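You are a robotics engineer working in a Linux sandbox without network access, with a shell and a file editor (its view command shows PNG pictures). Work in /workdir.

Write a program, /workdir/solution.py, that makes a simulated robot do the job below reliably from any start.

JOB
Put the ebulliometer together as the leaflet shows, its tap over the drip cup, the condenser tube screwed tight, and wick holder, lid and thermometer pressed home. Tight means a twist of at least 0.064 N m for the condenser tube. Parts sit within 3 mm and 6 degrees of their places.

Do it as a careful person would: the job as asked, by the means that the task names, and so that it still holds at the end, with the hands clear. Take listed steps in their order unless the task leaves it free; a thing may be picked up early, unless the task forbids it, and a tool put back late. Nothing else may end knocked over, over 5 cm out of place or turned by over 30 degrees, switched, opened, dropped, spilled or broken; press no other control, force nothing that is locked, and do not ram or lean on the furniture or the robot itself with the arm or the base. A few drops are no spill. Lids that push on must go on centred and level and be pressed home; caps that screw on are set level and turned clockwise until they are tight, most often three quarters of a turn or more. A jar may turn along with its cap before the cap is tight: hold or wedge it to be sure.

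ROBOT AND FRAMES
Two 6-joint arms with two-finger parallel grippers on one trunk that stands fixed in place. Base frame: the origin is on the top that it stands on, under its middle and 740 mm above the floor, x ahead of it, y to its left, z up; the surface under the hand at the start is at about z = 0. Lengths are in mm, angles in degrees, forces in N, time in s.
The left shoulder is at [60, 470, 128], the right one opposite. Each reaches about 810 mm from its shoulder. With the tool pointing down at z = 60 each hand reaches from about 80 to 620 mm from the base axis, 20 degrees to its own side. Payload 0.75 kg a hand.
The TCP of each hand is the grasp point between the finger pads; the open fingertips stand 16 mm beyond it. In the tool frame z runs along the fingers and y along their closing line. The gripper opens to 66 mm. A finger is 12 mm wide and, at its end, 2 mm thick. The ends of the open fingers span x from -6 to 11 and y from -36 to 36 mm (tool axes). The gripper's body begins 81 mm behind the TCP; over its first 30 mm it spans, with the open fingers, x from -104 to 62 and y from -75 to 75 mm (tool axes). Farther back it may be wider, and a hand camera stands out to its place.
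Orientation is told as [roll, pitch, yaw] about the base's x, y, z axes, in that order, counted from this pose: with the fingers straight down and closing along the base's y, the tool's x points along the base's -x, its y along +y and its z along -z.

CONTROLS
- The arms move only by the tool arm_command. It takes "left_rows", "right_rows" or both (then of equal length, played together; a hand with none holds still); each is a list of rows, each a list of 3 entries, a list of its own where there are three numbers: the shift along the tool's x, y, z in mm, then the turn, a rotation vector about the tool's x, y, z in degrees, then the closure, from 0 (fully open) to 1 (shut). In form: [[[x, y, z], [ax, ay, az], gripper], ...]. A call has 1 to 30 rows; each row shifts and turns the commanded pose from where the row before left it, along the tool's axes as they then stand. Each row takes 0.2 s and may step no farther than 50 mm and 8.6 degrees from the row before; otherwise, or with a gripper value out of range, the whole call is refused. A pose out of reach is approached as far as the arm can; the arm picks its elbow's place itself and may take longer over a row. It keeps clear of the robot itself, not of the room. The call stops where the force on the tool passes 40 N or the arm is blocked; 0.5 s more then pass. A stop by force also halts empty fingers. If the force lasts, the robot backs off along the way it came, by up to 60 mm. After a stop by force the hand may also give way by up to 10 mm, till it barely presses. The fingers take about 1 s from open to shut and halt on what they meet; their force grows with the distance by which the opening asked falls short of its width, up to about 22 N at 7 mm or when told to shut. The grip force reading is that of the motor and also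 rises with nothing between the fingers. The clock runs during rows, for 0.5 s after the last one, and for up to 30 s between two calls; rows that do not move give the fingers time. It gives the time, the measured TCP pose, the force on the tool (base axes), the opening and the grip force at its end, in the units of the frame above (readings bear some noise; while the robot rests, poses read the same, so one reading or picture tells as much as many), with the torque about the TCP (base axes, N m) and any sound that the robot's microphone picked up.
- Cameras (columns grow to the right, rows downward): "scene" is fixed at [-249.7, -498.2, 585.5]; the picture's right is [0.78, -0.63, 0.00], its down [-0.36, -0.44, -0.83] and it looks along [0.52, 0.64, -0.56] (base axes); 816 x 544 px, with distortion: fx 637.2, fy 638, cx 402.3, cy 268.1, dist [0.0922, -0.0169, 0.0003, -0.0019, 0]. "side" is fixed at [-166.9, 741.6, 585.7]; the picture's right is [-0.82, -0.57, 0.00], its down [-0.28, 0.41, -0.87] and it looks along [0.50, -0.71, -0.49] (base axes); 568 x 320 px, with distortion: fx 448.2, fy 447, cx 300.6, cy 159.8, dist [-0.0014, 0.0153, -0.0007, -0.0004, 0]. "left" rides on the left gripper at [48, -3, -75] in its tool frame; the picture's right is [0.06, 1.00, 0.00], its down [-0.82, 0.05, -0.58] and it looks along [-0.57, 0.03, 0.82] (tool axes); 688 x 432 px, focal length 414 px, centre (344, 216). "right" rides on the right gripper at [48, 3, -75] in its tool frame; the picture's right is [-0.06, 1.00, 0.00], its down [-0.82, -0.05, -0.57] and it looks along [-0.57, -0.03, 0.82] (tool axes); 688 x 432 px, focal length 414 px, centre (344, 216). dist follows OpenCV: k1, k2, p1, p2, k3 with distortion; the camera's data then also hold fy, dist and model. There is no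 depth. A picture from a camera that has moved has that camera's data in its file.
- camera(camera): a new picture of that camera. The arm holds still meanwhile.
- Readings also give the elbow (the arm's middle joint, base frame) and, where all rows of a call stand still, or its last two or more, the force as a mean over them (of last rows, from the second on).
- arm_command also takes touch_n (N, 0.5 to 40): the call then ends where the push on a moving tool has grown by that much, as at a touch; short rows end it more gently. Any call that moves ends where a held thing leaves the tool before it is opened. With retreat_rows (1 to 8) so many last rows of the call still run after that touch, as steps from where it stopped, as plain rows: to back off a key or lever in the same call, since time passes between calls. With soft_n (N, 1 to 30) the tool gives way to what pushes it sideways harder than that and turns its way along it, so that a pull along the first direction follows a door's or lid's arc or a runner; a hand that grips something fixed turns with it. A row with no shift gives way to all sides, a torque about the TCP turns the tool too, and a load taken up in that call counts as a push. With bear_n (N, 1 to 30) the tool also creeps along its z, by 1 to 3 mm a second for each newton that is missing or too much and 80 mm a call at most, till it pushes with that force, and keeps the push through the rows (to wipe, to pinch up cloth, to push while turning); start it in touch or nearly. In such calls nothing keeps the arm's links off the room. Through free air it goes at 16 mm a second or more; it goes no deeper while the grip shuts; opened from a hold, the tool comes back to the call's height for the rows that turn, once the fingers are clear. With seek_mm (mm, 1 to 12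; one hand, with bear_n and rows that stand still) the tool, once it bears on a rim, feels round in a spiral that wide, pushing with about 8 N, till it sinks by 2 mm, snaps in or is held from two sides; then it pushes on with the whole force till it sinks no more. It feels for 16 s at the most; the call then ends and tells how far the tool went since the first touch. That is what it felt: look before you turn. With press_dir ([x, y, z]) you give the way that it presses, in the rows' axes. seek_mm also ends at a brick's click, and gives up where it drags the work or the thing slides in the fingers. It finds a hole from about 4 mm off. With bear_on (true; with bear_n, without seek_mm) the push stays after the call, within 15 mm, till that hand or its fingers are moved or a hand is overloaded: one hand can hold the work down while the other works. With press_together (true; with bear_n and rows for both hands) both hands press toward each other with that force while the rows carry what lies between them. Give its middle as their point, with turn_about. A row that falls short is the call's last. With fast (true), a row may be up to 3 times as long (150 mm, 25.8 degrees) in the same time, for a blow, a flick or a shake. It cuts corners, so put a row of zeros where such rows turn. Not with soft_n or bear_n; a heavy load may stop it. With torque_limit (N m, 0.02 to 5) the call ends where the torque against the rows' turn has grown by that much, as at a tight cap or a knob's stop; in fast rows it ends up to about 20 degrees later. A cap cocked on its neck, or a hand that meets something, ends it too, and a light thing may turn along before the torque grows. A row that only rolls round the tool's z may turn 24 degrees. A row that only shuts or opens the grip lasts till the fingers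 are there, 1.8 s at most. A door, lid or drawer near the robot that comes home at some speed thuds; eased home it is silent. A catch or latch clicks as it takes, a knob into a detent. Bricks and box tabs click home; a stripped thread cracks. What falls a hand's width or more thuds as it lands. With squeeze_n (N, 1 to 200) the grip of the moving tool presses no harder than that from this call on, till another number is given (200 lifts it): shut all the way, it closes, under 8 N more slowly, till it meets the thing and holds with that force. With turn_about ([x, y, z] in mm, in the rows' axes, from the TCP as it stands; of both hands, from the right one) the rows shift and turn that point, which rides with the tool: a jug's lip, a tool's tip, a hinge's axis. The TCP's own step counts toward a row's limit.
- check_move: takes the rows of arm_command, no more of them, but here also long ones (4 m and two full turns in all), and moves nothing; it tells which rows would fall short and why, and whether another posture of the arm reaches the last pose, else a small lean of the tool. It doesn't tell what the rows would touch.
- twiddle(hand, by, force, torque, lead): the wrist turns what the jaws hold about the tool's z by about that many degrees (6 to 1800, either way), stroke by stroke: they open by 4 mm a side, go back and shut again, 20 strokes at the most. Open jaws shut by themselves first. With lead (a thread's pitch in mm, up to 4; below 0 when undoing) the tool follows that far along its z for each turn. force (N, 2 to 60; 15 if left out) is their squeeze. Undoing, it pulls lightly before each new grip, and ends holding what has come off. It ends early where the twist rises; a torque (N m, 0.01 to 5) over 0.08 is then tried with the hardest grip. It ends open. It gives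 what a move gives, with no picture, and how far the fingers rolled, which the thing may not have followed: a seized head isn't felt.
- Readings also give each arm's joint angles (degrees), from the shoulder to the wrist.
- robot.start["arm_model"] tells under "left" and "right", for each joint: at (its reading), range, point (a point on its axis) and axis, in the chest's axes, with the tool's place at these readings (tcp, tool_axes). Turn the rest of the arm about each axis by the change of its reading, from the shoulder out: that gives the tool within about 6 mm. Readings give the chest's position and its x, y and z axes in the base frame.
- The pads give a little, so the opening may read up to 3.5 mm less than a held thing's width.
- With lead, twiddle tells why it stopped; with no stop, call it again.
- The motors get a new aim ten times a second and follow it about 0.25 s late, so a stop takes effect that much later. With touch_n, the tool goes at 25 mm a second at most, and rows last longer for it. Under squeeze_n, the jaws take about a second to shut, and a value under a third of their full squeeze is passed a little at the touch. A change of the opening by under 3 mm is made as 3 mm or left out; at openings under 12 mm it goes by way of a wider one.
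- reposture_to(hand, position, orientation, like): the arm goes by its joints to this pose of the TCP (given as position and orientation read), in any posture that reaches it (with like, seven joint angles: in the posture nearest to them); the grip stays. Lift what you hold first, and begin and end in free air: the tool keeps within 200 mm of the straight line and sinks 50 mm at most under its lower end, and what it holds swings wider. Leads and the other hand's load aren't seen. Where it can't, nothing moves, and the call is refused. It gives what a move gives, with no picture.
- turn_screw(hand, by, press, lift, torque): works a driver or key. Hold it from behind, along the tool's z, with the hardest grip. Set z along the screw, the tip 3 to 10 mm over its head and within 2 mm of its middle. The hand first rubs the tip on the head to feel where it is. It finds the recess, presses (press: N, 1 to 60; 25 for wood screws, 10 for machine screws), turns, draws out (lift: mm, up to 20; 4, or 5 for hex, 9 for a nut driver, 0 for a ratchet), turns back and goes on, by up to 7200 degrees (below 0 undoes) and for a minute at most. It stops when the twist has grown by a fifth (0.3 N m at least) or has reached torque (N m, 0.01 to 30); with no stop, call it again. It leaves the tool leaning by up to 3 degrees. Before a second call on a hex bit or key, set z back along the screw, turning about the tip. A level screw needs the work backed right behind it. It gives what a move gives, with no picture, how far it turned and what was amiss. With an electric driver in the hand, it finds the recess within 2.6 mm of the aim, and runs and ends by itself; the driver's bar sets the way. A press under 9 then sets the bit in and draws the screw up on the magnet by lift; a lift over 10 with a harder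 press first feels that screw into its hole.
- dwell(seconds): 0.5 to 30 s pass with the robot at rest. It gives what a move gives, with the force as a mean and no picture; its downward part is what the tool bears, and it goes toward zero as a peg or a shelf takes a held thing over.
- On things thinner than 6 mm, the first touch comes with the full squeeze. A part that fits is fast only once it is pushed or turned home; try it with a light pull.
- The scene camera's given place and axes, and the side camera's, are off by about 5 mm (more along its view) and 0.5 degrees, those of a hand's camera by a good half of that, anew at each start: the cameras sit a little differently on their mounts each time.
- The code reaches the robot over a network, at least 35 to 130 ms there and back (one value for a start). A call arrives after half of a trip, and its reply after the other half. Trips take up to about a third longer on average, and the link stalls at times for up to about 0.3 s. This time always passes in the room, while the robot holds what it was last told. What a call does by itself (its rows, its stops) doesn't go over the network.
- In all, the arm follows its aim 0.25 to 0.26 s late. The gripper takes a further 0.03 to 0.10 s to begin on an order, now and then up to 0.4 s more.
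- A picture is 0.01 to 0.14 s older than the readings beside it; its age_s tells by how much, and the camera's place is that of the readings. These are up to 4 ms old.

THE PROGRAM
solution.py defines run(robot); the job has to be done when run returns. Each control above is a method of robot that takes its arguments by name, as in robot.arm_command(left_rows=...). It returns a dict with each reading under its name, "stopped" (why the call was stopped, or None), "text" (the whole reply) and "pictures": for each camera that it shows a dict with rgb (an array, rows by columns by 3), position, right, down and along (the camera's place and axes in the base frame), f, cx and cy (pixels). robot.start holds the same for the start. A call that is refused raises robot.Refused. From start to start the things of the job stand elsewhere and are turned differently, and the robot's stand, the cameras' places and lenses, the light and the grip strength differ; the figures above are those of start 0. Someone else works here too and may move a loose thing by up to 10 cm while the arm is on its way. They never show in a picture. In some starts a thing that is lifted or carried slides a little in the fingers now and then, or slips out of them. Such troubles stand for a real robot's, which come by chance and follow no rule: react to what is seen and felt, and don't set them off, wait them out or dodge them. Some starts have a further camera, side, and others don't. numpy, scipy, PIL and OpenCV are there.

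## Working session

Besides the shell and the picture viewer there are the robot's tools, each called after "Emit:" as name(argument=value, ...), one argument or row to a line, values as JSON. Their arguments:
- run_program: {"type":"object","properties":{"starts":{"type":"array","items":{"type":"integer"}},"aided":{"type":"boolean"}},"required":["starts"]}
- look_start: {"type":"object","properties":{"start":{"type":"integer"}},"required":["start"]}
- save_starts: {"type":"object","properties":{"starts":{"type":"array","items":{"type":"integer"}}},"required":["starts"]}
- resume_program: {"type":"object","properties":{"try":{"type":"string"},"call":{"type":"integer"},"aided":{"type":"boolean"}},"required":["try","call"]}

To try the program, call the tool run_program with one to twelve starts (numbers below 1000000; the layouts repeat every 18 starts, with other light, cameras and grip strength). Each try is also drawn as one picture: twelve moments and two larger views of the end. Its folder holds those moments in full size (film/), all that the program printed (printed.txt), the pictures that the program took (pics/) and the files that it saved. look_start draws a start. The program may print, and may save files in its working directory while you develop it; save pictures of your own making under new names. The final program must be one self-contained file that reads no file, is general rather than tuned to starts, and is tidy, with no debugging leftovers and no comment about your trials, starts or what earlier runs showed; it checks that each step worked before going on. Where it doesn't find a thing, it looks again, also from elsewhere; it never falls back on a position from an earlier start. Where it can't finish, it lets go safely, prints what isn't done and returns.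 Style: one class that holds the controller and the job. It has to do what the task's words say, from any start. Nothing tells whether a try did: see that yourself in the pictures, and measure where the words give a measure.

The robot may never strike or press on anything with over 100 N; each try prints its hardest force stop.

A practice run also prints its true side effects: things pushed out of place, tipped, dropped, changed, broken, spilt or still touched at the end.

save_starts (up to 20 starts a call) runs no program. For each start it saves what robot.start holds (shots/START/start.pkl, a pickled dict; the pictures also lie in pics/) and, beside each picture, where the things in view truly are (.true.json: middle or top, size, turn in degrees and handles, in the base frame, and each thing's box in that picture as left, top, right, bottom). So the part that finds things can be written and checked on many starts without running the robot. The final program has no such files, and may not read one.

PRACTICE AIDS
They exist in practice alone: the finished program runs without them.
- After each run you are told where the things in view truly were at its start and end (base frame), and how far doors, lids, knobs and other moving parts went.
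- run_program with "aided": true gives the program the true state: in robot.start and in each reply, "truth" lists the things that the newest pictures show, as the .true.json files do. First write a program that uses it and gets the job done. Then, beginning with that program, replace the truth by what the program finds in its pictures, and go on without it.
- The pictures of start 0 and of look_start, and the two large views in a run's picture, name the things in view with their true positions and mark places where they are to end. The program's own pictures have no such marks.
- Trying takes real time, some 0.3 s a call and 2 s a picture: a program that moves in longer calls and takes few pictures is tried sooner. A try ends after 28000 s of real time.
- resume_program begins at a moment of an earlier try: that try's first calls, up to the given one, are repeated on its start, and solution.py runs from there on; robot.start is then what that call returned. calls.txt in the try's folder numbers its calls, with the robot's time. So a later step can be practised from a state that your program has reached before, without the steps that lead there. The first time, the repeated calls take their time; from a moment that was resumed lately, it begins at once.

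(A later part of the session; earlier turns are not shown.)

```bash
cd /workdir && sed -n 1,430p solution.py
```

```text
"""Assembles an ebulliometer with two arms.

The hand cameras find the parts by their edges. One Kalman filter keeps the poses of the parts
together with the errors of both arms, so that every picture also calibrates the arms. For each
part one hand carries it while the other hand watches it from the side.

Lengths are in mm, angles in radians, forces in N. A pose is a 4 x 4 matrix and a twist is a shift
followed by a rotation vector; most helpers also take whole stacks of them.
"""
from copy import deepcopy
from functools import partial
from types import SimpleNamespace

import cv2
import numpy as np
from numpy import radians
from numpy.linalg import inv, norm, solve
from scipy.sparse.csgraph import shortest_path
from scipy.spatial.transform import Rotation


# ---------------------------------------------------------------- geometry

Z = np.array([0.0, 0.0, 1.0])


def pose(position=(0, 0, 0), axes=np.eye(3)):
    position, axes = np.asarray(position, float), np.asarray(axes, float)
    result = np.zeros(np.broadcast_shapes(position.shape[:-1], axes.shape[:-2]) + (4, 4))
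    result[..., :3, :3], result[..., :3, 3], result[..., 3, 3] = axes, position, 1
    return result


def shift(x=0, y=0, z=0):
    return pose(np.stack(np.broadcast_arrays(x, y, z), -1))


def spin(axis, angle):
    """The pose that is turned about coordinate axis 0, 1 or 2."""
    i, j = (axis + 1) % 3, (axis + 2) % 3
    result = pose(np.zeros(np.shape(angle) + (3,)))
    result[..., i, i] = result[..., j, j] = np.cos(angle)
    result[..., j, i], result[..., i, j] = np.sin(angle), -np.sin(angle)
    return result


def twist(vector):
    vector = np.asarray(vector, float)
    return pose(vector[..., :3], Rotation.from_rotvec(vector[..., 3:]).as_matrix())


def untwist(frame):
    return np.concatenate([frame[..., :3, 3], Rotation.from_matrix(frame[..., :3, :3]).as_rotvec()], -1)


def adjoint(frame):
    """The matrix that takes small twists from a frame to its parent."""
    axes = frame[:3, :3]
    return np.block([[axes, np.cross(frame[:3, 3], axes.T).T], [np.zeros((3, 3)), axes]])


def turned(frame, vectors):
    return vectors @ frame[..., :3, :3].swapaxes(-1, -2)


def placed(frame, points):
    return turned(frame, points) + frame[..., None, :3, 3]


def is_upright(frame):
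    return frame[2, 2] > 0.9


def unit(vectors):
    return vectors / np.maximum(norm(vectors, axis=-1, keepdims=True), 1e-12)


def spread(across, up=None, tilt=0.0, yaw=None):
    """The covariance of a twist from its deviations in mm and degrees."""
    up, yaw = across if up is None else up, tilt if yaw is None else yaw
    return np.diag(np.r_[across, across, up, radians([tilt, tilt, yaw])] ** 2)


# ---------------------------------------------------------------- arms

SIDE = {"left": -1, "right": 1}
OTHER = {"left": "right", "right": "left"}
SHOULDER = {hand: np.array([60.0, -470.0 * side, 128.0]) for hand, side in SIDE.items()}
UPPER_ARM, UPPER_BEND, FOREARM, HAND_LENGTH = 305.85, radians(11.23), 300.0, 199.7
DOWN = spin(1, np.pi)
OPEN = 66.0
PAD = shift(3, 0, 8)
JOINT_STIFFNESS = 1000 * np.array([95, 310, 300, 55, 125, 50])
JOINT_RANGE = radians([(-100, 130), (-90, 66), (28, 165), (-140, 140), (12, 122), (-168, 168)])
JOINT_PLAY = radians([0.13, 0.5, 0.1, 0, 0, 0])
PARKED = radians([0, -25, 85, 0, 110, 0])
MOUNT = {hand: pose([47.5, 2.8 * side, -75.5], Rotation.from_matrix(
    [[-0.0597 * side, -0.8166, -0.5741], [0.9982, -0.0487 * side, -0.0344 * side], [0, -0.5751, 0.818]]
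).as_matrix()) for hand, side in SIDE.items()}


def link_frames(hand, joints):
    """The frames of upper arm, forearm and tool."""
    side = SIDE[hand]
    q1, q2, q3, q4, q5, q6 = np.moveaxis(joints, -1, 0)
    upper = pose(SHOULDER[hand]) @ spin(2, side * q1) @ spin(1, q2 + UPPER_BEND)
    fore = upper @ shift(z=UPPER_ARM) @ spin(1, q3 - UPPER_BEND - np.pi / 2)
    wrist = fore @ shift(FOREARM) @ spin(0, side * q4) @ spin(1, q5) @ spin(0, side * q6)
    return upper, fore, wrist @ spin(1, np.pi / 2) @ shift(z=HAND_LENGTH)


def solve_joints(hand, tool):
    """The joints for a tool pose, elbow up; NaN where it is out of reach."""
    side = SIDE[hand]
    x, y, z = np.moveaxis(tool[..., :3, 3] - HAND_LENGTH * tool[..., :3, 2] - SHOULDER[hand], -1, 0)
    span = np.sqrt(x * x + y * y + z * z)
    heading, rise = np.arctan2(y, x), np.arcsin(z / span)
    with np.errstate(invalid="ignore"):
        upper = np.arccos((UPPER_ARM ** 2 + span ** 2 - FOREARM ** 2) / (2 * UPPER_ARM * span)) + rise
        fore = np.arccos((FOREARM ** 2 + span ** 2 - UPPER_ARM ** 2) / (2 * FOREARM * span)) - rise
    wrist = spin(1, -fore) @ spin(2, -heading) @ tool @ spin(1, -np.pi / 2)
    return np.stack([side * heading, np.pi / 2 - upper - UPPER_BEND, fore + upper + UPPER_BEND,
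                     side * np.arctan2(wrist[..., 1, 0], -wrist[..., 2, 0]),
                     np.arccos(wrist[..., 0, 0].clip(-1, 1)),
                     side * np.arctan2(wrist[..., 0, 1], wrist[..., 0, 2])], -1)


def joint_margin(joints):
    """How far the joints keep from their limits, a straight elbow and a straight wrist."""
    return np.nan_to_num(np.minimum(joints - JOINT_RANGE[:, 0], JOINT_RANGE[:, 1] - joints), nan=-9).min(-1)


def pointing(heading, lean):
    """The tool pointing down, leaning toward the heading with its camera behind."""
    return spin(2, heading) @ spin(1, -lean) @ DOWN


def grips(tips, leans, headings):
    """Tool poses that hold an upright axis between the pads, with the fingertips at this height."""
    return (shift(z=tips + 7.8 * abs(np.cos(leans)) + 5.2 * abs(np.sin(leans))) @ pointing(headings, leans) @ inv(PAD))


def true_frames(hand, joints, error):
    """Upper arm, forearm, tool and camera where they truly are. The error of an arm is a twist of
    its base, six joint offsets, a twist that drifts with the posture and a twist of the camera."""
    base = pose(SHOULDER[hand]) @ twist(error[..., :6]) @ pose(-SHOULDER[hand])
    upper, fore, tool = link_frames(hand, joints + error[..., 6:12])
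    tool = base @ tool @ twist(error[..., 12:18])
    return base @ upper, base @ fore, tool, tool @ MOUNT[hand] @ twist(error[..., 18:])


def true_joints(hand, tool, error):
    """The joint readings at which the tool truly has this pose."""
    base = pose(SHOULDER[hand]) @ twist(error[:6]) @ pose(-SHOULDER[hand])
    return solve_joints(hand, inv(base) @ tool @ inv(twist(error[12:18]))) - error[6:12]


def error_slopes(hand, joints, error):
    """How tool and camera twist, each in its own frame, with each entry of the arm's error."""
    frames = true_frames(hand, joints, error + np.vstack([np.zeros(24), 1e-5 * np.eye(24)]))
    return [untwist(inv(frame[0]) @ frame[1:]).T / 1e-5 for frame in frames[2:]]


# Balls (x, y, z, radius) that cover the links; those of a finger count y from its inner face.
FINGER_BALLS = np.array([(x, radius, z, radius) for z, radius, row in [
    (13, 3, (-1, 3, 7)), (7, 4, (-2, 7)), (0, 5.5, (-3, 7)), (-10, 7.5, (-4, 7)), (-24, 11, (-6, 7)),
    (-42, 15, (-8, 6)), (-64, 19, (-5, 5))] for x in row])
HAND_BALLS = np.array([(x, y, -99, 20) for x in (-8, 8) for y in (-57, -30, 0, 30, 57)] + [
    (0, 0, -130, 35), (0, 0, -165, 35), (0, 0, -200, 38), (-45, 0, -115, 28), (-78, 0, -113, 30),
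    (48, 0, -86, 17), (32, 0, -108, 18)], float)
FOREARM_BALLS = np.array([(-15, 0, 0, 52)] + [(x, 0, 0, 38) for x in range(50, 300, 50)], float)
UPPER_BALLS = np.array([(-20, 0, z, 50) for z in (130, 190, 250)], float)
FIXED_BALLS = np.array([(60, 470, 20, 95), (60, -470, 20, 95), (0, 0, 5, 52), (0, 0, 30, 52), (0, 0, 70, 42)]
                       + [(-0.33 * z, 0, 105 + z, 30) for z in range(0, 600, 30)], float)


def moved_balls(frame, balls):
    centres = placed(frame, balls[:, :3])
    return np.concatenate([centres, np.broadcast_to(balls[:, 3:], centres.shape[:-1] + (1,))], -1)


def arm_balls(frames, gap):
    finger = FINGER_BALLS + [0, gap / 2, 0, 0]
    hand = np.vstack([finger, finger * [1, -1, 1, 1], HAND_BALLS])
    return np.concatenate([moved_balls(frame, balls)
                           for frame, balls in zip(frames, (UPPER_BALLS, FOREARM_BALLS, hand))], -2)


# ---------------------------------------------------------------- shapes
# An edge is a row of samples (point, direction, radius). With a radius, the point lies on the axis
# of a cylinder and the sample stands for one side of its outline.

def ring(radius, z, at=(0, 0), gap=0.0):
    count = int(12 + 1.3 * radius)
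    angle = gap - np.pi / 2 + (np.arange(count) + 0.5) / count * 2 * (np.pi - gap)
    cos, sin, zero = np.cos(angle), np.sin(angle), np.zeros(count)
    return np.c_[at[0] + radius * cos, at[1] + radius * sin, z + zero, -sin, cos, zero, zero]


def line(start, end, radius=0.0, step=4.0):
    start, end = np.array(start, float), np.array(end, float)
    count = int(norm(end - start) / step) + 2
    points = start + (np.arange(count)[:, None] + 0.5) / count * (end - start)
    return np.c_[points, np.tile([*unit(end - start), radius], (count, 1))]


def rod(start, end, radius):
    return np.vstack([line(start, end, radius), line(start, end, -radius)])


def wall(radius, bottom, top, at=(0, 0), flare=0.0):
    samples = rod([*at, bottom], [*at, top], radius)
    samples[:, 6] *= 1 + flare * (samples[:, 2] - bottom) / (top - bottom) / radius
    return samples


def outline(corners, radius=0.0, step=6.0):
    return np.vstack([line(a, b, radius, step) for a, b in zip(corners, [*corners[1:], corners[0]])])


def rectangle(half_x, low_y, high_y, z):
    return [(-half_x, low_y, z), (half_x, low_y, z), (half_x, high_y, z), (-half_x, high_y, z)]


def pipe(outer, bottom, top, inner=-1.0, at=(0, 0), gap=0.0):
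    """An upright solid of revolution; gap is the half angle of a slot that faces -y."""
    return (*at, inner, outer, bottom, top, gap)


def block(low, high, *cuts):
    """A box as planes (normal, offset), less what further planes cut off."""
    return np.vstack([np.c_[np.eye(3), high], -np.c_[np.eye(3), low], *cuts])


def shape(edges, pipes=(), blocks=(), round_=True):
    samples = np.vstack(edges)
    ends = [samples[:, :3]] + [[(x, y, z0), (x, y, z1)] for x, y, _, _, z0, z1, _ in pipes]
    points = np.vstack(ends)
    centre = (points.min(0) + points.max(0)) / 2
    balls = [(x, y, z, 1.1 * outer) for x, y, _, outer, bottom, top, _ in pipes
             for z in np.linspace(bottom, top, 2 * int((top - bottom) / max(outer, 8)) + 3)[1::2]]
    balls += [(*(planes[:3, 3] - planes[3:6, 3]) / 2, norm(planes[:3, 3] + planes[3:6, 3]) / 2) for planes in blocks]
    return SimpleNamespace(samples=samples, pipes=pipes, blocks=blocks, balls=np.array(balls), round=round_,
                           centre=centre, radius=norm(points - centre, axis=1).max() + 5, height=points[:, 2].max())


def finger_shape(gap):
    edges = [((8.15, 0, 15.8), (-1.6, 0, 15.8)), ((-1.6, 0, 15.8), (-22.7, 5.8, -42)),
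             ((8.15, 1.9, 15.8), (14.6, 15.8, -16))]
    return shape([line(*((np.array(edge) + [0, gap / 2, 0]) * [1, side, 1]), step=2)
                  for edge in edges for side in (1, -1)])


# The origin of a part is the bottom of its axis; slot, tap and the foot's small ring lie toward -y.
SLOT = radians(17.7)
SMALL_RING, BRASS_PORT, STEEL_PORT = (0, -62), (-13, 0), (19, 0)
SHAPES = {
    "foot": shape(
        [outline(rectangle(58.7, -88.7, 48.7, 9), 6.3), ring(23.55, 26.3), ring(20.5, 23.7), ring(24.75, 15),
         ring(20.6, 23, SMALL_RING), ring(16.3, 20.8, SMALL_RING), ring(20.35, 14.9, SMALL_RING),
         outline(rectangle(6, -33.8, -24.8, 25.6), step=4)],
        [pipe(24.6, 14, 21, 20.8), pipe(23.5, 21, 23.4, 20.8), pipe(23.5, 23.4, 26, 22.1),
         pipe(20.2, 14, 20.2, 17, SMALL_RING), pipe(20.6, 20.2, 23, 19.3, SMALL_RING)],
        [block((-63, -93, 0), (63, 53, 13)), block((-6, -33.8, 13), (6, -24.8, 25.6))], False),
    "rack": shape(
        [outline(rectangle(95, -25, 25, 34)), outline(rectangle(95.3, -25.3, 25.3, 4.5))]
        + [line((x, y, 4), (x, y, 34)) for x in (-95, 95) for y in (-25, 25)],
        blocks=[block((-95, -25, 0), (95, 25, 34))], round_=False),
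    "leaflet": shape(
        [outline([(-210, -95.5, 0), (210, -95.5, 0), (210, 57.5, 263), (-210, 57.5, 263)], step=12)],
        blocks=[block((-210, -95, 0), (210, 96, 265), (0, -0.866, 0.5, 82))], round_=False),
    "lamp": shape(
        [ring(19, 17.1), ring(16, 21.9), ring(9.45, 21.8), ring(9.55, 33.8), ring(6.55, 33.9), ring(5.4, 31.9),
         ring(18.95, 1), wall(18.95, 2, 17), wall(9.35, 22, 34)],
        [pipe(17.7, 0, 1), pipe(18.7, 1, 17), pipe(16, 17, 21.7), pipe(9.3, 21.7, 32, 5.6), pipe(9.3, 32, 33.8, 6.5)]),
    "cup": shape(
        [ring(16.5, 38), ring(14.4, 38), ring(14.65, 0.1), wall(14.7, 0, 38, flare=1.8)],
        [pipe(14.6, 0, 10), pipe(15.3, 10, 24), pipe(16.2, 24, 38, 14.4)]),
    "wick": shape(
        [ring(9.4, 20.4), ring(8.5, 22), ring(9.3, 11), ring(2.05, 29), ring(3, 22), ring(4.9, 1.9), ring(3.8, 0.4),
         wall(9.25, 11.4, 20), wall(3, 22, 28), wall(4.9, 2, 11)],
        [pipe(3.8, 0.4, 1.9), pipe(4.9, 1.9, 11), pipe(9.3, 11, 20.4), pipe(8.5, 20.4, 22), pipe(3, 22, 27.9)]),
    "chimney": shape(
        [ring(radius, z, gap=SLOT) for radius in (28.7, 26) for z in (0, 74.5)] + [wall(28.7, 0, 74.5)]
        + [line(foot, foot + 74.5 * Z) for radius in (28.7, 26) for side in (1, -1)
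           for foot in [radius * np.array([side * np.sin(SLOT), -np.cos(SLOT), 0])]],
        [pipe(28.55, 0, 74.5, 26, gap=SLOT)], round_=False),
    "boiler": shape(
        [ring(29.4, 69.7), ring(27.45, 72.8), ring(29.4, 17.6), ring(21.7, -0.3),
         wall(29.3, 18, 69.3), wall(24.8, 5, 15),
         ring(9.5, 86.7, BRASS_PORT), ring(6.6, 86.9, BRASS_PORT), ring(9.4, 72.7, BRASS_PORT),
         ring(8.25, 92.7, STEEL_PORT), ring(5.6, 92.9, STEEL_PORT), ring(8.05, 72.7, STEEL_PORT),
         wall(9.35, 73, 87, BRASS_PORT), wall(8.05, 73, 93, STEEL_PORT),
         rod((0, -30, 11.1), (0, -54, 11.1), 4.85), rod((-10, -58.2, 28), (10, -58.2, 28), 2.5)],
        [pipe(21, 0, 4), pipe(25, 4, 17), pipe(29.1, 17, 69.5), pipe(27.5, 69.5, 72.7),
         pipe(9.35, 72.7, 86.7, 6.6, BRASS_PORT), pipe(8.05, 72.7, 92.7, 5.6, STEEL_PORT)],
        [block((-3, -62, 8), (3, -25, 14)), block((-12, -60, 26), (12, -56.5, 30))], False),
    "tube": shape(
        [ring(11, 26.5), ring(11.35, 12.8), ring(5, 102.3), ring(3.4, 104.5), ring(5, 26.6), ring(4.9, 2.5),
         ring(3.6, 0.7), wall(12.1, 14, 25), wall(4.9, 27, 102), wall(4.9, 3, 12)],
        [pipe(3.6, 0.7, 2.5), pipe(4.9, 2.5, 12.8), pipe(11.3, 12.8, 25.5), pipe(11, 25.5, 26.5),
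         pipe(4.9, 26.5, 102.3)]),
    "jacket": shape(
        [ring(18, 62.2), ring(14.7, 62.2), ring(17.95, 0), ring(6.5, 0), wall(17.85, 0, 62)],
        [pipe(17.85, 0, 3, 5.5), pipe(17.85, 3, 62.2, 14.7)]),
    "lid": shape(
        [ring(21.5, 12.9), ring(5.65, 13), ring(21.3, 0), ring(18.4, 0), wall(21.4, 0, 12.9)],
        [pipe(21.3, 0, 8, 18.4), pipe(21.3, 8, 12.9, 5.7)]),
    "thermometer": shape(
        [ring(7.55, 32.9), ring(6.3, 34.5), ring(7.5, 18.4), ring(3.4, 176.6), ring(2.2, 0.8), wall(7.45, 18.4, 32.9),
         wall(3.7, 35, 176), wall(3.35, 3, 18)],
        [pipe(3.4, 3, 18.4), pipe(7.4, 18.4, 32.9), pipe(3.7, 32.9, 176.6)]),
}


def step(base, seat, entry, arrival, tips, width, squeeze=200, press=0, rest=0.0):
    """How a part goes on its base. It is brought to the arrival first, its fit begins at the height of
    entry, and it is let go at that of rest, all from its seat. The fingertips take it at the height
    of tips, where it has this width. A part that snaps in is pressed with this force at least."""
    return SimpleNamespace(base=base, seat=shift(*seat), entry=entry, arrival=shift(*arrival), tips=tips, width=width,
                           squeeze=squeeze, press=press, rest=rest)


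STEPS = {
    "lamp": step("foot", (0, 0, 14.7), 11.4, (0, 0, 40), 24.5, 18.6),
    "cup": step("foot", (*SMALL_RING, 14.7), 8.3, (0, 0, 45), 18, 32, squeeze=12),
    "wick": step("lamp", (0, 0, 23), 11.1, (0, 0, 40), 12.5, 18.3, press=24),
    "chimney": step("foot", (0, 0, 15), 11.4, (0, 0, 85), 48, 57.3),
    "boiler": step("chimney", (0, 0, 57.1), 17, (0, 0, 50), 46, 58.4),
    "tube": step("boiler", (*BRASS_PORT, 74.6), 12.6, (0, 0, 40), 65, 9.6, rest=4.6),
    "jacket": step("tube", (0, 0, 26.3), 76.1, (0, 0, 108), 36, 35.8),
    "lid": step("jacket", (0, 0, 54.3), 14, (0, 0, 58), 2.5, 43, press=16),
    "thermometer": step("boiler", (*STEEL_PORT, 74.6), 18.4, (30, 0, 35), 112, 7, press=12),
}


def resting(name, tilt, roll=0):
    """The pose of a part that rests on the table, tilted and rolled by so many degrees."""
    frame = spin(1, radians(tilt)) @ spin(2, radians(roll))
    return shift(z=-placed(frame, SHAPES[name].samples[:, :3])[:, 2].min()) @ frame


# How each part may come to rest when it falls over; the first pose is one flat on its side.
TOPPLED = {name: [resting(name, tilt, roll) for tilt in tilts for roll in rolls] for name, tilts, rolls in [
    ("lamp", (90, 122), [0]), ("cup", (87.5, 180), [0]), ("wick", (90, 63), [0]), ("chimney", [90], (-90, 90)),
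    ("boiler", (90, 128), (0, -60, -120, -180)), ("tube", (95, 60, 70, 80, 110), [0]), ("jacket", (90, 180), [0]),
    ("lid", (90, 180), [0]), ("thermometer", (91.5, 70, 77, 84, 98, 105), [0])]}
for racked, rests in [("wick", TOPPLED["wick"] + [np.eye(4)]), ("thermometer", TOPPLED["thermometer"][:1])]:
    TOPPLED[racked] += [shift(z=SHAPES["rack"].height) @ rest for rest in rests]


def edge_points(samples, eye):
    """Where the edge samples lie for an eye at this place."""
    points, directions, radius = samples[:, :3], samples[:, 3:6], samples[:, 6:]
    toward = eye - points
    toward -= (toward * directions).sum(-1, keepdims=True) * directions
    ratio = np.minimum(abs(radius) / np.maximum(norm(toward, axis=-1, keepdims=True), 1e-9), 1)
    toward = unit(toward)
    return points + radius * np.sqrt(1 - ratio ** 2) * np.cross(directions, toward) + abs(radius) * ratio * toward


def hidden_by_shape(form, points, eye, skin=0.25):
    """Which points the solids of a shape hide from the eye."""
    sight = eye - points + 1e-9
    hidden = np.zeros(len(points), bool)
    for x, y, inner, outer, bottom, top, gap in form.pipes:
        start, way = points[:, :2] - (x, y), sight[:, :2]
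        a, b = (way * way).sum(1), (start * way).sum(1)
        root = np.sqrt(np.maximum(b * b - a * ((start * start).sum(1) - (outer - skin) ** 2), 0))
        faces = (np.array([[bottom + skin], [top - skin]]) - points[:, 2]) / sight[:, 2]
        enter = np.maximum((-b - root) / a, faces.min(0)).clip(0)
        leave = np.minimum((-b + root) / a, faces.max(0)).clip(None, 1)
        for along in (enter, leave):
            u, v = (start + along[:, None] * way).T
            hidden |= (leave > enter) & (np.hypot(u, v) > inner + skin) & (np.arctan2(abs(u), -v) >= 1.03 * gap)
    for planes in form.blocks:
        rate = sight @ planes[:, :3].T
        along = (planes[:, 3] - skin - points @ planes[:, :3].T) / rate
        hidden |= np.where(rate > 0, along, 1).min(1) > np.where(rate < 0, along, 0).max(1)
    return hidden


def hidden_by_balls(balls, points, eye):
    """Which balls (columns) hide which points (rows) from the eye."""
    sight, centres = points - eye, balls[:, :3] - eye
    squares = (sight * sight).sum(1, keepdims=True)
    products = sight @ centres.T
    along = (products / squares).clip(0, 1)
    return (centres * centres).sum(1) - 2 * along * products + along * along * squares < balls[:, 3] ** 2


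def distance_to_shape(form, points):
    distance = np.full(points.shape[:-1], np.inf)
    for x, y, _, outer, bottom, top, _ in form.pipes:
        aside = np.hypot(points[..., 0] - x, points[..., 1] - y) - outer
        above = np.maximum(points[..., 2] - top, bottom - points[..., 2])
        distance = np.minimum(distance, np.hypot(aside.clip(0), above.clip(0)) + np.maximum(aside, above).clip(None, 0))
    for planes in form.blocks:
        distance = np.minimum(distance, (points @ planes[:, :3].T - planes[:, 3]).max(-1))
    return distance


# ---------------------------------------------------------------- pictures

DIRECTIONS = 12
MODEL_ERROR = 0.17
OPPONENT = np.array([[1 / 3, 1 / 3, 1 / 3], [1.5, -1.5, 0], [0.5, 0.5, -1]], np.float32)
FINGER_HULL = np.array([(8.15, 0, 15.8), (-1.6, 0, 15.8), (8.15, 2, 15.8), (-33, 8.5, -70), (15, 17, -17),
                        (19, 45, -45), (-20, 90, -75)])


def make_view(picture, hand, joints, gaps):
    """A picture with its edge pixels and, for each edge direction, the distance to the next one."""
    rgb = picture["rgb"].astype(np.float32)
    smooth = cv2.GaussianBlur(rgb, (0, 0), 0.7)
    shades = np.log(cv2.GaussianBlur(rgb, (0, 0), 1.0) + 24) @ OPPONENT.T
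    dx, dy = cv2.Sobel(shades, -1, 1, 0, scale=1 / 8), cv2.Sobel(shades, -1, 0, 1, scale=1 / 8)
    xx, xy, yy = (dx * dx).sum(2), (dx * dy).sum(2), (dy * dy).sum(2)
    normal, strength = np.arctan2(2 * xy, xx - yy) / 2, np.sqrt((xx + yy + np.hypot(xx - yy, 2 * xy)) / 2)
    strength *= 100 / max(0.01, 3 * np.median(strength))
    edges = cv2.Canny((strength * np.cos(normal)).astype(np.int16), (strength * np.sin(normal)).astype(np.int16),
                      100, 160, L2gradient=True) > 0
    rows, columns = np.nonzero(edges)
    normal = normal[edges]
    distance = np.ones((DIRECTIONS,) + edges.shape, np.uint8)
    for index, layer in enumerate(distance):
        alike = np.cos(2 * (normal - index * np.pi / DIRECTIONS)) > np.cos(radians(40))
        layer[rows[alike], columns[alike]] = 0
        layer[:] = 4 * cv2.distanceTransform(layer, cv2.DIST_L2, 3).clip(0, 63)
    return SimpleNamespace(
```

```bash
cd /workdir && sed -n 431,880p solution.py
```

```text
        hand=hand, joints=joints, gaps=gaps, colour=smooth @ OPPONENT.T, distance=distance,
        edge_pixels=np.c_[columns, rows], edge_normals=normal,
        free=np.pad(np.ones(np.subtract(edges.shape, 8), bool), 4),
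        focal=picture["f"], centre=np.array([picture["cx"], picture["cy"]]) - 0.5)


def project(view, points):
    return points[..., :2] / np.maximum(points[..., 2:], 1e-3) * view.focal + view.centre


def pixel_index(view, pixels):
    height, width = view.free.shape
    return (pixels[..., 1] + 0.5).clip(0, height - 1).astype(int), (pixels[..., 0] + 0.5).clip(0, width - 1).astype(int)


def mask_fingers(view, mount):
    mask = np.zeros(view.free.shape, np.uint8)
    for side in (1, -1):
        corners = (FINGER_HULL + [0, view.gaps[view.hand] / 2, 0]) * [1, side, 1]
        cv2.fillConvexPoly(mask, cv2.convexHull(project(view, placed(inv(mount), corners)).astype(np.int32)), 1)
    view.free &= cv2.dilate(mask, np.ones((15, 15))) == 0


def image_normals(points, directions):
    along = directions[..., :2] * points[..., 2:] - points[..., :2] * directions[..., 2:]
    return along[..., ::-1] * [-1, 1]


def edge_support(view, frames, points, directions, tolerance, unseen=0.3):
    """For each pose in the camera's frame, the share of the edge points that lie on like edges."""
    points, directions = placed(frames, points), turned(frames, directions)
    normals = image_normals(points, directions)
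    layer = np.rint(np.arctan2(normals[..., 1], normals[..., 0]) * DIRECTIONS / np.pi).astype(int) % DIRECTIONS
    index = pixel_index(view, project(view, points))
    support = np.exp(-0.5 * (np.arange(256) / 4 / tolerance) ** 2)[view.distance[(layer, *index)]]
    return np.where(view.free[index], support, unseen).mean(-1)


def turn_support(view, frame, points, directions, tolerance):
    """What the picture's edges say for or against these; edges that fall together count as one."""
    seen = placed(frame, points)
    pixels, normals = project(view, seen), unit(image_normals(seen, turned(frame, directions)))
    apart = pixels[:, None] - pixels
    alike = ((abs((apart * normals[:, None]).sum(2)) < 2 * tolerance) & (abs(normals @ normals.T) > 0.8)
             & (norm(apart, axis=2) < 2.4 * view.focal / seen[:, 2:] + tolerance))
    return ((edge_support(view, frame, points[:, None], directions[:, None], tolerance) - 0.6) / alike.sum(1)).sum()


def edge_slopes(view, frame, points, directions):
    """Pixels and normals of edge points, and how they move along those with a twist of the thing."""
    seen = placed(frame, points)
    normals = unit(image_normals(seen, turned(frame, directions)))
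    scaled = normals * view.focal / seen[:, 2:]
    slopes = np.c_[scaled, -(scaled * seen[:, :2]).sum(1) / seen[:, 2]] @ frame[:3, :3]
    return project(view, seen), normals, np.c_[slopes, np.cross(points, slopes)]


def edge_offsets(view, pixels, normals, tolerance):
    """How far along its normal the picture's edge lies from each pixel, and how surely."""
    reach = np.ceil(3 * tolerance) + 1
    steps = np.arange(-reach, reach + 0.1, 0.5)
    profile = 0
    for aside in (-1.2, 0, 1.2):
        grid = (pixels + aside * normals[:, ::-1] * [1, -1])[:, None] + steps[:, None] * normals[:, None]
        profile = profile + cv2.remap(view.colour, grid.astype(np.float32), None, cv2.INTER_CUBIC,
                                      borderMode=cv2.BORDER_REPLICATE) / 3
    slope = norm(profile[:, 2:] - profile[:, :-2], axis=2)
    before, peak, after = slope[:, :-2], slope[:, 1:-1], slope[:, 2:]
    offsets = steps[2:-2] + (0.25 * (before - after) / np.minimum(before - 2 * peak + after, -1e-6)).clip(-0.5, 0.5)
    contrast = (peak / (profile[:, 2:-2, 0] + 24)) ** 2
    weights = (peak > before) & (peak >= after)
    weights = weights * contrast / (contrast + 0.03 ** 2) * np.exp(-0.5 * (offsets / tolerance) ** 2)
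    total = weights.sum(1)
    return (weights * offsets).sum(1) / (total + 1e-9), total / (total + 0.15) * np.minimum(3 * weights.max(1), 1)


def search_twists(view, frame, points, directions, prior, rng):
    """The few twists of a thing that lay its edges best on the picture's, by annealed sampling."""
    chosen = rng.permutation(len(points))[:120]
    points, directions = points[chosen], directions[chosen]
    root = np.linalg.cholesky(prior + 1e-12 * np.eye(6))
    slopes = edge_slopes(view, frame, points, directions)[2] @ root
    metric = slopes.T @ slopes / len(slopes)
    sizes = np.sqrt(np.linalg.eigvalsh(metric).clip(0))
    if sizes.max() < 0.7:
        return np.zeros((1, 6))
    count = int(np.clip(30 * np.prod(1 + sizes / 2), 120, 2400))
    trials = np.vstack([np.zeros(6), 1.3 * rng.normal(size=(count, 6))])
    for tolerance in [value for value in (6, 4, 2.7, 1.8, 1.3) if value < 2 + sizes.max()]:
        merit = edge_support(view, frame @ twist(trials @ root.T), points, directions, tolerance)
        best = trials[np.argsort(0.004 * (trials * trials).sum(1) - merit)[:count // 12 + 10]]
        jitter = np.linalg.cholesky(inv(metric / (0.35 * tolerance) ** 2 + 4 * np.eye(6)))
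        trials = np.vstack([best, best.repeat(5, 0) + rng.normal(size=(5 * len(best), 6)) @ jitter.T])
    distinct = []
    for trial in best:
        if all((trial - other) @ metric @ (trial - other) > 2 for other in distinct):
            distinct.append(trial)
    return np.array(distinct[:3]) @ root.T


def fit_edges(view, frame, points, directions, prior, start):
    """Refines a twist of a thing. Gives it with its support and the picture's information on it."""
    blur = MODEL_ERROR * view.focal / placed(frame, points)[:, 2].mean()
    for tolerance in (2, 1.5, 1.2, 1, 1):
        pixels, normals, slopes = edge_slopes(view, frame @ twist(start), points, directions)
        offsets, weights = edge_offsets(view, pixels, normals, np.hypot(tolerance, blur))
        slopes[:, :3] = slopes[:, :3] @ twist(start)[:3, :3].T
        weighted = slopes.T * weights / (0.16 + blur ** 2) / (1 + weights.sum() / 40)
        information, pull = weighted @ slopes, weighted @ (offsets + slopes @ start)
        start = prior @ solve(np.eye(6) + information @ prior, pull)
    return SimpleNamespace(twist=start, information=information, pull=pull, count=len(points),
                           support=edge_support(view, frame @ twist(start), points, directions, np.hypot(1.15, blur)))


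def guess_poses(view, camera, form, rest, unhidden, rng, count=12000):
    """Poses on the table at which level edges of a thing, resting so, lie on the picture's edges.
    Each starts from one edge pixel that unhidden does not put down to another thing."""
    above = placed(inv(rest), 1e4 * Z[None])[0]
    shown = form.samples[~hidden_by_shape(form, edge_points(form.samples, above), above)]
    shown = np.c_[placed(rest, shown[:, :3]), turned(rest, shown[:, 3:6]), shown[:, 6]]
    shown = shown[abs(shown[:, 5]) < 0.95]
    points, directions = edge_points(shown, 1e4 * Z), shown[:, 3:6]
    edges = np.flatnonzero(view.free[pixel_index(view, view.edge_pixels)])
    if not len(edges):
        return []
    edges = rng.choice(edges, count)
    samples = rng.choice(np.flatnonzero(abs(directions[:, 2]) < 0.3), count)
    ends = []
    for step in (0, 1):
        angle = view.edge_normals[edges]
        pixels = view.edge_pixels[edges] + step * np.c_[-np.sin(angle), np.cos(angle)]
        rays = turned(camera, np.c_[(pixels - view.centre) / view.focal, np.ones(count)])
        ends.append(camera[:3, 3] + rays * (points[samples, 2:] - camera[2, 3]) / np.minimum(rays[:, 2:], -0.01))
    dx, dy, _ = (ends[1] - ends[0]).T
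    yaw = np.arctan2(dy, dx) - np.arctan2(directions[samples, 1], directions[samples, 0])
    yaw += np.pi * rng.integers(2, size=count)
    poses = pose(ends[0]) @ spin(2, yaw) @ pose(-points[samples])
    on_table = (abs(poses[:, :2, 3] - (330, 0)) < (400, 750)).all(1)
    poses = poses[on_table][unhidden(ends[0][on_table])[:4000]]
    if not len(poses):
        return []
    shown = rng.permutation(shown)[:64]
    for tolerance in (3.5, 2.5, 1.8, 1.3):
        points = edge_points(shown, (inv(poses) @ camera)[:, None, :3, 3]) if shown[:, 6].any() else shown[:, :3]
        support = edge_support(view, inv(camera) @ poses, points, shown[:, 3:6], tolerance)
        best = np.argsort(-support)[:120]
        found, support = poses[best], support[best]
        jitter = tolerance * np.array([0.5, 0.5, 0, 0, 0, 1 / form.radius]) * rng.normal(size=(4 * len(best), 6))
        poses = np.concatenate([found, found.repeat(4, 0) @ twist(jitter)])
    guesses = []
    for value, guess in zip(support, found):
        if all(norm(guess[:3, 3] - other[:3, 3]) > 15 for _, other in guesses):
            guesses.append((value, guess))
    return [(value, guess @ rest) for value, guess in guesses[:3]]


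# ---------------------------------------------------------------- the job

ARM_DOUBT = np.r_[7, 7, 5, radians([0.2, 0.2, 0.3, 0.7, 0.7, 0.7, 1.5, 2.5, 2.5]),
                  0.5, 0.5, 0.5, radians([0.12, 0.12, 0.12]), 3, 3, 3, radians([0.3, 0.3, 0.3])]
START_DOUBT = np.diag(np.r_[ARM_DOUBT, ARM_DOUBT, np.zeros(6 * len(SHAPES))] ** 2)
SLOTS = {"left": slice(0, 24), "right": slice(24, 48),  # where each arm and thing lies in the filter's state
         **{name: slice(48 + 6 * index, 54 + 6 * index) for index, name in enumerate(SHAPES)}}

RACKED = ("tube", "thermometer", "wick")
RACK_DEPTH = {"tube": 22, "thermometer": 16, "wick": 23}
SEARCH_ORDER = ("foot", "rack", "leaflet", "boiler", "chimney", "lid", "cup", "jacket", "lamp", *RACKED)
GOOD_SUPPORT = 0.5  # the share of its edges that a thing must show in a picture
FAINT = {"lamp": 0.82, "jacket": 0.92, "tube": 0.92, "thermometer": 0.9}  # these show fewer of theirs
SURE = 0.8  # the evidence that ends a search
YAWS = spin(2, radians(np.arange(0, 360, 4)))
# Where a hand stands to see the table: heading from its shoulder toward the middle, reach of the
# tool, its own heading from there, and its lean.
SWEEP = np.array([(-10, 220, -120, -10), (20, 260, -140, -10), (40, 260, -120, -10), (80, 270, -120, -10),
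                  (100, 330, -80, -10), (90, 400, -100, -10), (60, 330, -60, -10), (20, 400, -100, -10),
                  (20, 330, 40, -10), (30, 340, 40, 15), (70, 400, 160, -10), (62, 270, 0, 10)], float)

WALL_AHEAD, WALL_RIGHT = 700.0, -660.0
LIFT = 45.0
LEANS, HEADINGS = radians(np.arange(0, 80, 15)), radians(np.arange(-180, 180, 15))
WAYS_OUT = np.array([(0, 0, -55), (48, 0, -22), (-48, 0, -22)], float)
WAYS_IN = WAYS_OUT[:2]  # from these the hand's camera sees what is to be gripped

# How far a fitted part can shift (mm) and turn (degrees) in its seat.
PLAY = {"foot": (0.8, 0.4), "lamp": (0.5, 0), "cup": (0.5, 0), "chimney": (0.4, 1), "boiler": (0.4, 1.5),
        "jacket": (0.3, 0)}
NUDGES = [(0, 0), (0, 0), (1.2, 0), (-1, 0.8)]  # the aim of each try at a seat
COLLAR, COLLAR_GAP, PITCH = shift(z=31.5), 32.0, 1.5
TIGHT = 0.18  # N m over the idle twist; leaves a margin for the friction of the joints
SLOT_PLAY, YAW_LIMIT = radians(7), radians(3.5)  # of the tap in the chimney's slot, and over the cup


class Assembler:
    def __init__(self, robot):
        self.robot = robot
        self.reading = robot.start
        self.rng = np.random.default_rng(0)
        self.error = {hand: np.zeros(24) for hand in SIDE}
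        self.posture = {hand: self.joints(hand) for hand in SIDE}
        self.poses = {}  # in the base frame, or in the tool frame of the hand that holds the thing
        self.holder = {}
        self.votes = {}  # for each of the YAWS of a thing, how well it has matched the pictures
        self.built = ["foot"]
        self.subject = None  # the part that is being worked on
        self.open_view = {}
        self.lost = set()
        self.origin = {}  # where each part was picked up
        self.turn = np.eye(4)  # how the part in hand is to be turned on its seat
        self.watcher = "left"  # the hand that watches it
        self.snapped = False  # whether it was heard to snap in
        self.blind = []  # grips on the way to which a thing did not show
        self.closure = {hand: 0.0 for hand in SIDE}
        self.lead = {hand: np.zeros(6) for hand in SIDE}  # how far the commanded joints are ahead of the real ones
        self.cov = START_DOUBT.copy()

    # ------------------------------------------------------------ what is known

    def joints(self, hand):
        axes = Rotation.from_euler("xyz", self.reading[hand + "_orientation"], degrees=True).as_matrix()
        return solve_joints(hand, pose(self.reading[hand + "_position"], axes) @ DOWN)

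    def gap(self, hand):
        return self.reading[hand + "_finger_gap"]

    def gaps(self):
        return {hand: self.gap(hand) for hand in SIDE}

    def frames(self, hand, joints=None):
        return true_frames(hand, self.joints(hand) if joints is None else joints, self.error[hand])

    def tool(self, hand):
        return self.frames(hand)[2]

    def where(self, name, joints=None):
        hand = self.holder.get(name)
        if hand is None:
            return self.poses[name]
        return self.frames(hand, joints and joints[hand])[2] @ self.poses[name]

    def slopes(self, name, joints=None):
        """How a thing twists, in its own frame, with each entry of the filter's state."""
        slopes = np.zeros((6, len(self.cov)))
        slopes[:, SLOTS[name]] = np.eye(6)
        hand = self.holder.get(name)
        if hand:
            slopes[:, SLOTS[hand]] = adjoint(inv(self.poses[name])) @ error_slopes(
                hand, joints[hand] if joints else self.joints(hand), self.error[hand])[0]
        return slopes

    def assume(self, name, frame, doubt, on=None):
        """Starts the estimate of a thing anew; it shares the uncertainty of the thing it is on."""
        self.poses[name] = frame
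        self.holder.pop(name, None)
        self.votes[name] = np.zeros(len(YAWS))
        slopes = np.zeros((6, len(self.cov)))
        if on:
            slopes[:, SLOTS[on]] = adjoint(inv(frame) @ self.poses[on])
        self.rebase(name, slopes, doubt)

    def rebase(self, name, slopes, doubt):
        slot = SLOTS[name]
        self.cov[slot] = slopes @ self.cov
        self.cov[:, slot] = self.cov @ slopes.T
        self.cov[slot, slot] += doubt

    def hand_over(self, name, hand):
        """From now on a thing rides with this hand or, with None, stays where it is."""
        self.drift({side: self.joints(side) for side in SIDE})
        frame, slopes = self.where(name), self.slopes(name)
        self.holder.pop(name, None)
        if hand:
            self.holder[name] = hand
            frame = inv(self.tool(hand)) @ frame
            slopes[:, SLOTS[hand]] -= adjoint(inv(frame)) @ error_slopes(hand, self.joints(hand), self.error[hand])[0]
        self.poses[name] = frame
        self.rebase(name, slopes, 0)

    def unsettle(self, names, doubt, centre=np.eye(4)):
        """Allows for a common move of these things about a frame that is given in the first one's."""
        slopes = np.zeros((len(self.cov), 6))
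        for name in names:
            slopes[SLOTS[name]] = adjoint(inv(self.where(name)) @ self.where(names[0]) @ centre)
        self.cov = self.cov + slopes @ doubt @ slopes.T

    def stack(self, name):
        """A thing and the fitted parts that stand on it."""
        return [name] + [part for rider in self.built[1:] if STEPS[rider].base == name for part in self.stack(rider)]

    def jostle(self, scale=1.0):
        """Allows for the play that the fitted parts have in their seats."""
        for name, (across, yaw) in PLAY.items():
            if name in self.built:
                self.unsettle(self.stack(name), spread(scale * across, 0, 0, scale * yaw))

    def drift(self, joints):
        """The part of an arm's error that belongs to its posture fades as the arm moves."""
        for hand in SIDE:
            keep = np.exp(-norm(joints[hand] - self.posture[hand]) / 0.8)
            index = SLOTS[hand].start + np.arange(12, 18)
            self.error[hand][12:18] *= keep
            self.cov[index] *= keep
            self.cov[:, index] *= keep
            self.cov[index, index] += (1 - keep ** 2) * ARM_DOUBT[12:18] ** 2
        self.posture = joints

    def absorb(self, slopes, fit, floor):
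        gain = self.cov @ slopes.T @ inv(np.eye(6) + fit.information @ (slopes @ self.cov @ slopes.T + floor))
        self.cov = self.cov - gain @ fit.information @ slopes @ self.cov
        self.cov = (self.cov + self.cov.T) / 2
        step = gain @ fit.pull
        self.error = {hand: error + step[SLOTS[hand]] for hand, error in self.error.items()}
        self.poses = {name: frame @ twist(step[SLOTS[name]]) for name, frame in self.poses.items()}

    def belief(self):
        return deepcopy((self.cov, self.error, self.poses, self.votes, self.posture))

    def restore(self, belief):
        self.cov, self.error, self.poses, self.votes, self.posture = deepcopy(belief)

    # ------------------------------------------------------------ seeing

    def add_view(self, picture, hand):
        view = make_view(picture, hand, {side: self.joints(side) for side in SIDE}, self.gaps())
        if view.gaps[hand] > OPEN - 2:
            self.observe_fingers(view)
            self.open_view[hand] = view
        mask_fingers(view, MOUNT[hand] @ twist(self.error[hand][18:]))
        return view

    def observe_fingers(self, view):
        """The open fingers show how the camera sits on the hand."""
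        frame = inv(MOUNT[view.hand] @ twist(self.error[view.hand][18:]))
        samples = finger_shape(view.gaps[view.hand]).samples
        samples = samples[view.free[pixel_index(view, project(view, placed(frame, samples[:, :3])))]]
        slopes = np.zeros((6, len(self.cov)))
        slopes[:, SLOTS[view.hand]][:, 18:] = -adjoint(inv(frame))
        floor = spread(0.7, tilt=0.4)
        prior = slopes @ self.cov @ slopes.T + floor
        fit = self.best_fit(view, frame, lambda _: (samples[:, :3], samples[:, 3:6]), prior)
        if fit and fit.support > GOOD_SUPPORT:
            self.absorb(slopes, fit, floor)

    def camera(self, view):
        return self.frames(view.hand, view.joints[view.hand])[3]

    def unhidden(self, view, name, points):
        """The indices of those points of a thing that neither the robot nor another thing hides."""
        other, camera = OTHER[view.hand], self.camera(view)
        balls = np.vstack([FIXED_BALLS, arm_balls(self.frames(other, view.joints[other]), view.gaps[other])])
        index = np.flatnonzero(~hidden_by_balls(balls, points, camera[:3, 3]).any(1))
        for blocker in self.poses.keys() - {name}:
            local, solid = inv(self.where(blocker, view.joints)), SHAPES[blocker]
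            targets, source = placed(local, points[index]), (local @ camera)[:3, 3]
            if hidden_by_balls(np.array([[*solid.centre, solid.radius]]), targets, source).any():
                index = index[~hidden_by_shape(solid, targets, source)]
        return index

    def visible_edges(self, view, name, frame):
        """Points and directions of the edges that show when a thing has this pose before the camera."""
        form, eye = SHAPES[name], inv(frame)[:3, 3]
        points = edge_points(form.samples, eye)
        seen = placed(frame, points)
        index = np.flatnonzero((seen[:, 2] > 25) & view.free[pixel_index(view, project(view, seen))])
        if len(index):
            index = index[~hidden_by_shape(form, points[index], eye)]
            index = index[self.unhidden(view, name, placed(self.camera(view), seen[index]))]
        return points[index], form.samples[index, 3:6]

    def best_fit(self, view, frame, edges_at, prior):
        points, directions = edges_at(frame)
        if len(points) < 14:
            return None
        fits = []
        starts = search_twists(view, frame, points, directions, prior, self.rng)
        if starts.any():
            points, directions = edges_at(frame @ twist(starts[0]))
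        if len(points) < 14:
            return None
        for start in starts:
            fit = fit_edges(view, frame, points, directions, prior, start)
            fit.merit = fit.support - 0.004 * fit.twist @ solve(prior + 1e-12 * np.eye(6), fit.twist)
            fits.append(fit)
        return max(fits, key=lambda fit: fit.merit)

    def sighting(self, view, name):
        """The pose of a thing before the camera, its slopes and the error that any one picture leaves."""
        frame = inv(self.camera(view)) @ self.where(name, view.joints)
        centre = placed(frame, SHAPES[name].centre[None])[0]
        if norm(centre) > 900 or (abs(centre[:2]) > (0.85, 0.55) * centre[2:] + 1.3 * SHAPES[name].radius).any():
            return None
        slopes = self.slopes(name, view.joints)
        slopes[:, SLOTS[view.hand]] -= adjoint(inv(frame)) @ error_slopes(
            view.hand, view.joints[view.hand], self.error[view.hand])[1]
        sight = np.r_[centre @ frame[:3, :3], 0, 0, 0]
        floor = spread(0.1 + 0.0005 * norm(centre), tilt=0.25) * (25 if name == "leaflet" else 1)
        return frame, slopes, floor + np.outer(sight, sight) * 0.006 ** 2

    def vote(self, view, name, frame):
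        """Counts what a picture says for each turn of a thing about its axis, and turns the thing
        if another one than its own is ahead. Tells if it did."""
        tolerance = max(1.5, 0.8 * view.focal / norm(placed(frame, SHAPES[name].centre[None])))
        votes = self.votes[name] + [turn_support(view, option, *self.visible_edges(view, name, option), tolerance)
                                    for option in frame @ YAWS]
        best = votes.argmax() if votes.max() > votes[[-2, -1, 0, 1, 2]].max() + 1.5 else 0
        self.votes[name] = np.roll(votes - votes.max(), -best).clip(-40)
        if best:
            for poses in (self.poses, self.origin):
                if name in poses:
                    poses[name] = poses[name] @ YAWS[best]
            self.rebase(name, adjoint(inv(YAWS[best])) @ np.eye(len(self.cov))[SLOTS[name]], spread(1, 0, 0, 4))
        return best != 0

    def observe(self, view, name, voting=True):
        """Fits a thing to a picture and, if it fits, corrects all that is known. Gives the fit, or
        None where too little of the thing shows."""
        self.drift(view.joints)
        sighting = self.sighting(view, name)
        if sighting is None:
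            return None
        frame, slopes, floor = sighting
        fit = self.best_fit(view, frame, partial(self.visible_edges, view, name), slopes @ self.cov @ slopes.T + floor)
        if fit is None:
            return None
        fit.support /= FAINT.get(name, 1)
        if fit.support > 0.4 and voting and name in ("chimney", "boiler") and name not in self.built:
            if self.vote(view, name, frame @ twist(fit.twist)):
                return self.observe(view, name, False)
        if fit.support > GOOD_SUPPORT:
            self.absorb(slopes, fit, floor)
        return fit

    def foresee(self, view, name):
        """Narrows the uncertainty as a picture that is yet to be taken would."""
        sighting = self.sighting(view, name)
        if sighting:
            frame, slopes, floor = sighting
            points, directions = self.visible_edges(view, name, frame)
            if len(points) > 25:
                rates = edge_slopes(view, frame, points, directions)[2]
                noise = (0.6 + (2 * MODEL_ERROR * view.focal / norm(frame[:3, 3])) ** 2) * (1 + len(points) / 150)
                self.absorb(slopes, SimpleNamespace(information=rates.T @ rates / noise, pull=np.zeros(6)), floor)

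    def watch(self, view, name):
        """Observes a thing, and allows for a jump where a pose well off its estimate fits clearly better."""
        before = self.belief()
        fit = self.observe(view, name)
        if fit and fit.support < 0.75:
            after = self.belief()
            self.restore(before)
            if name in self.holder:
```

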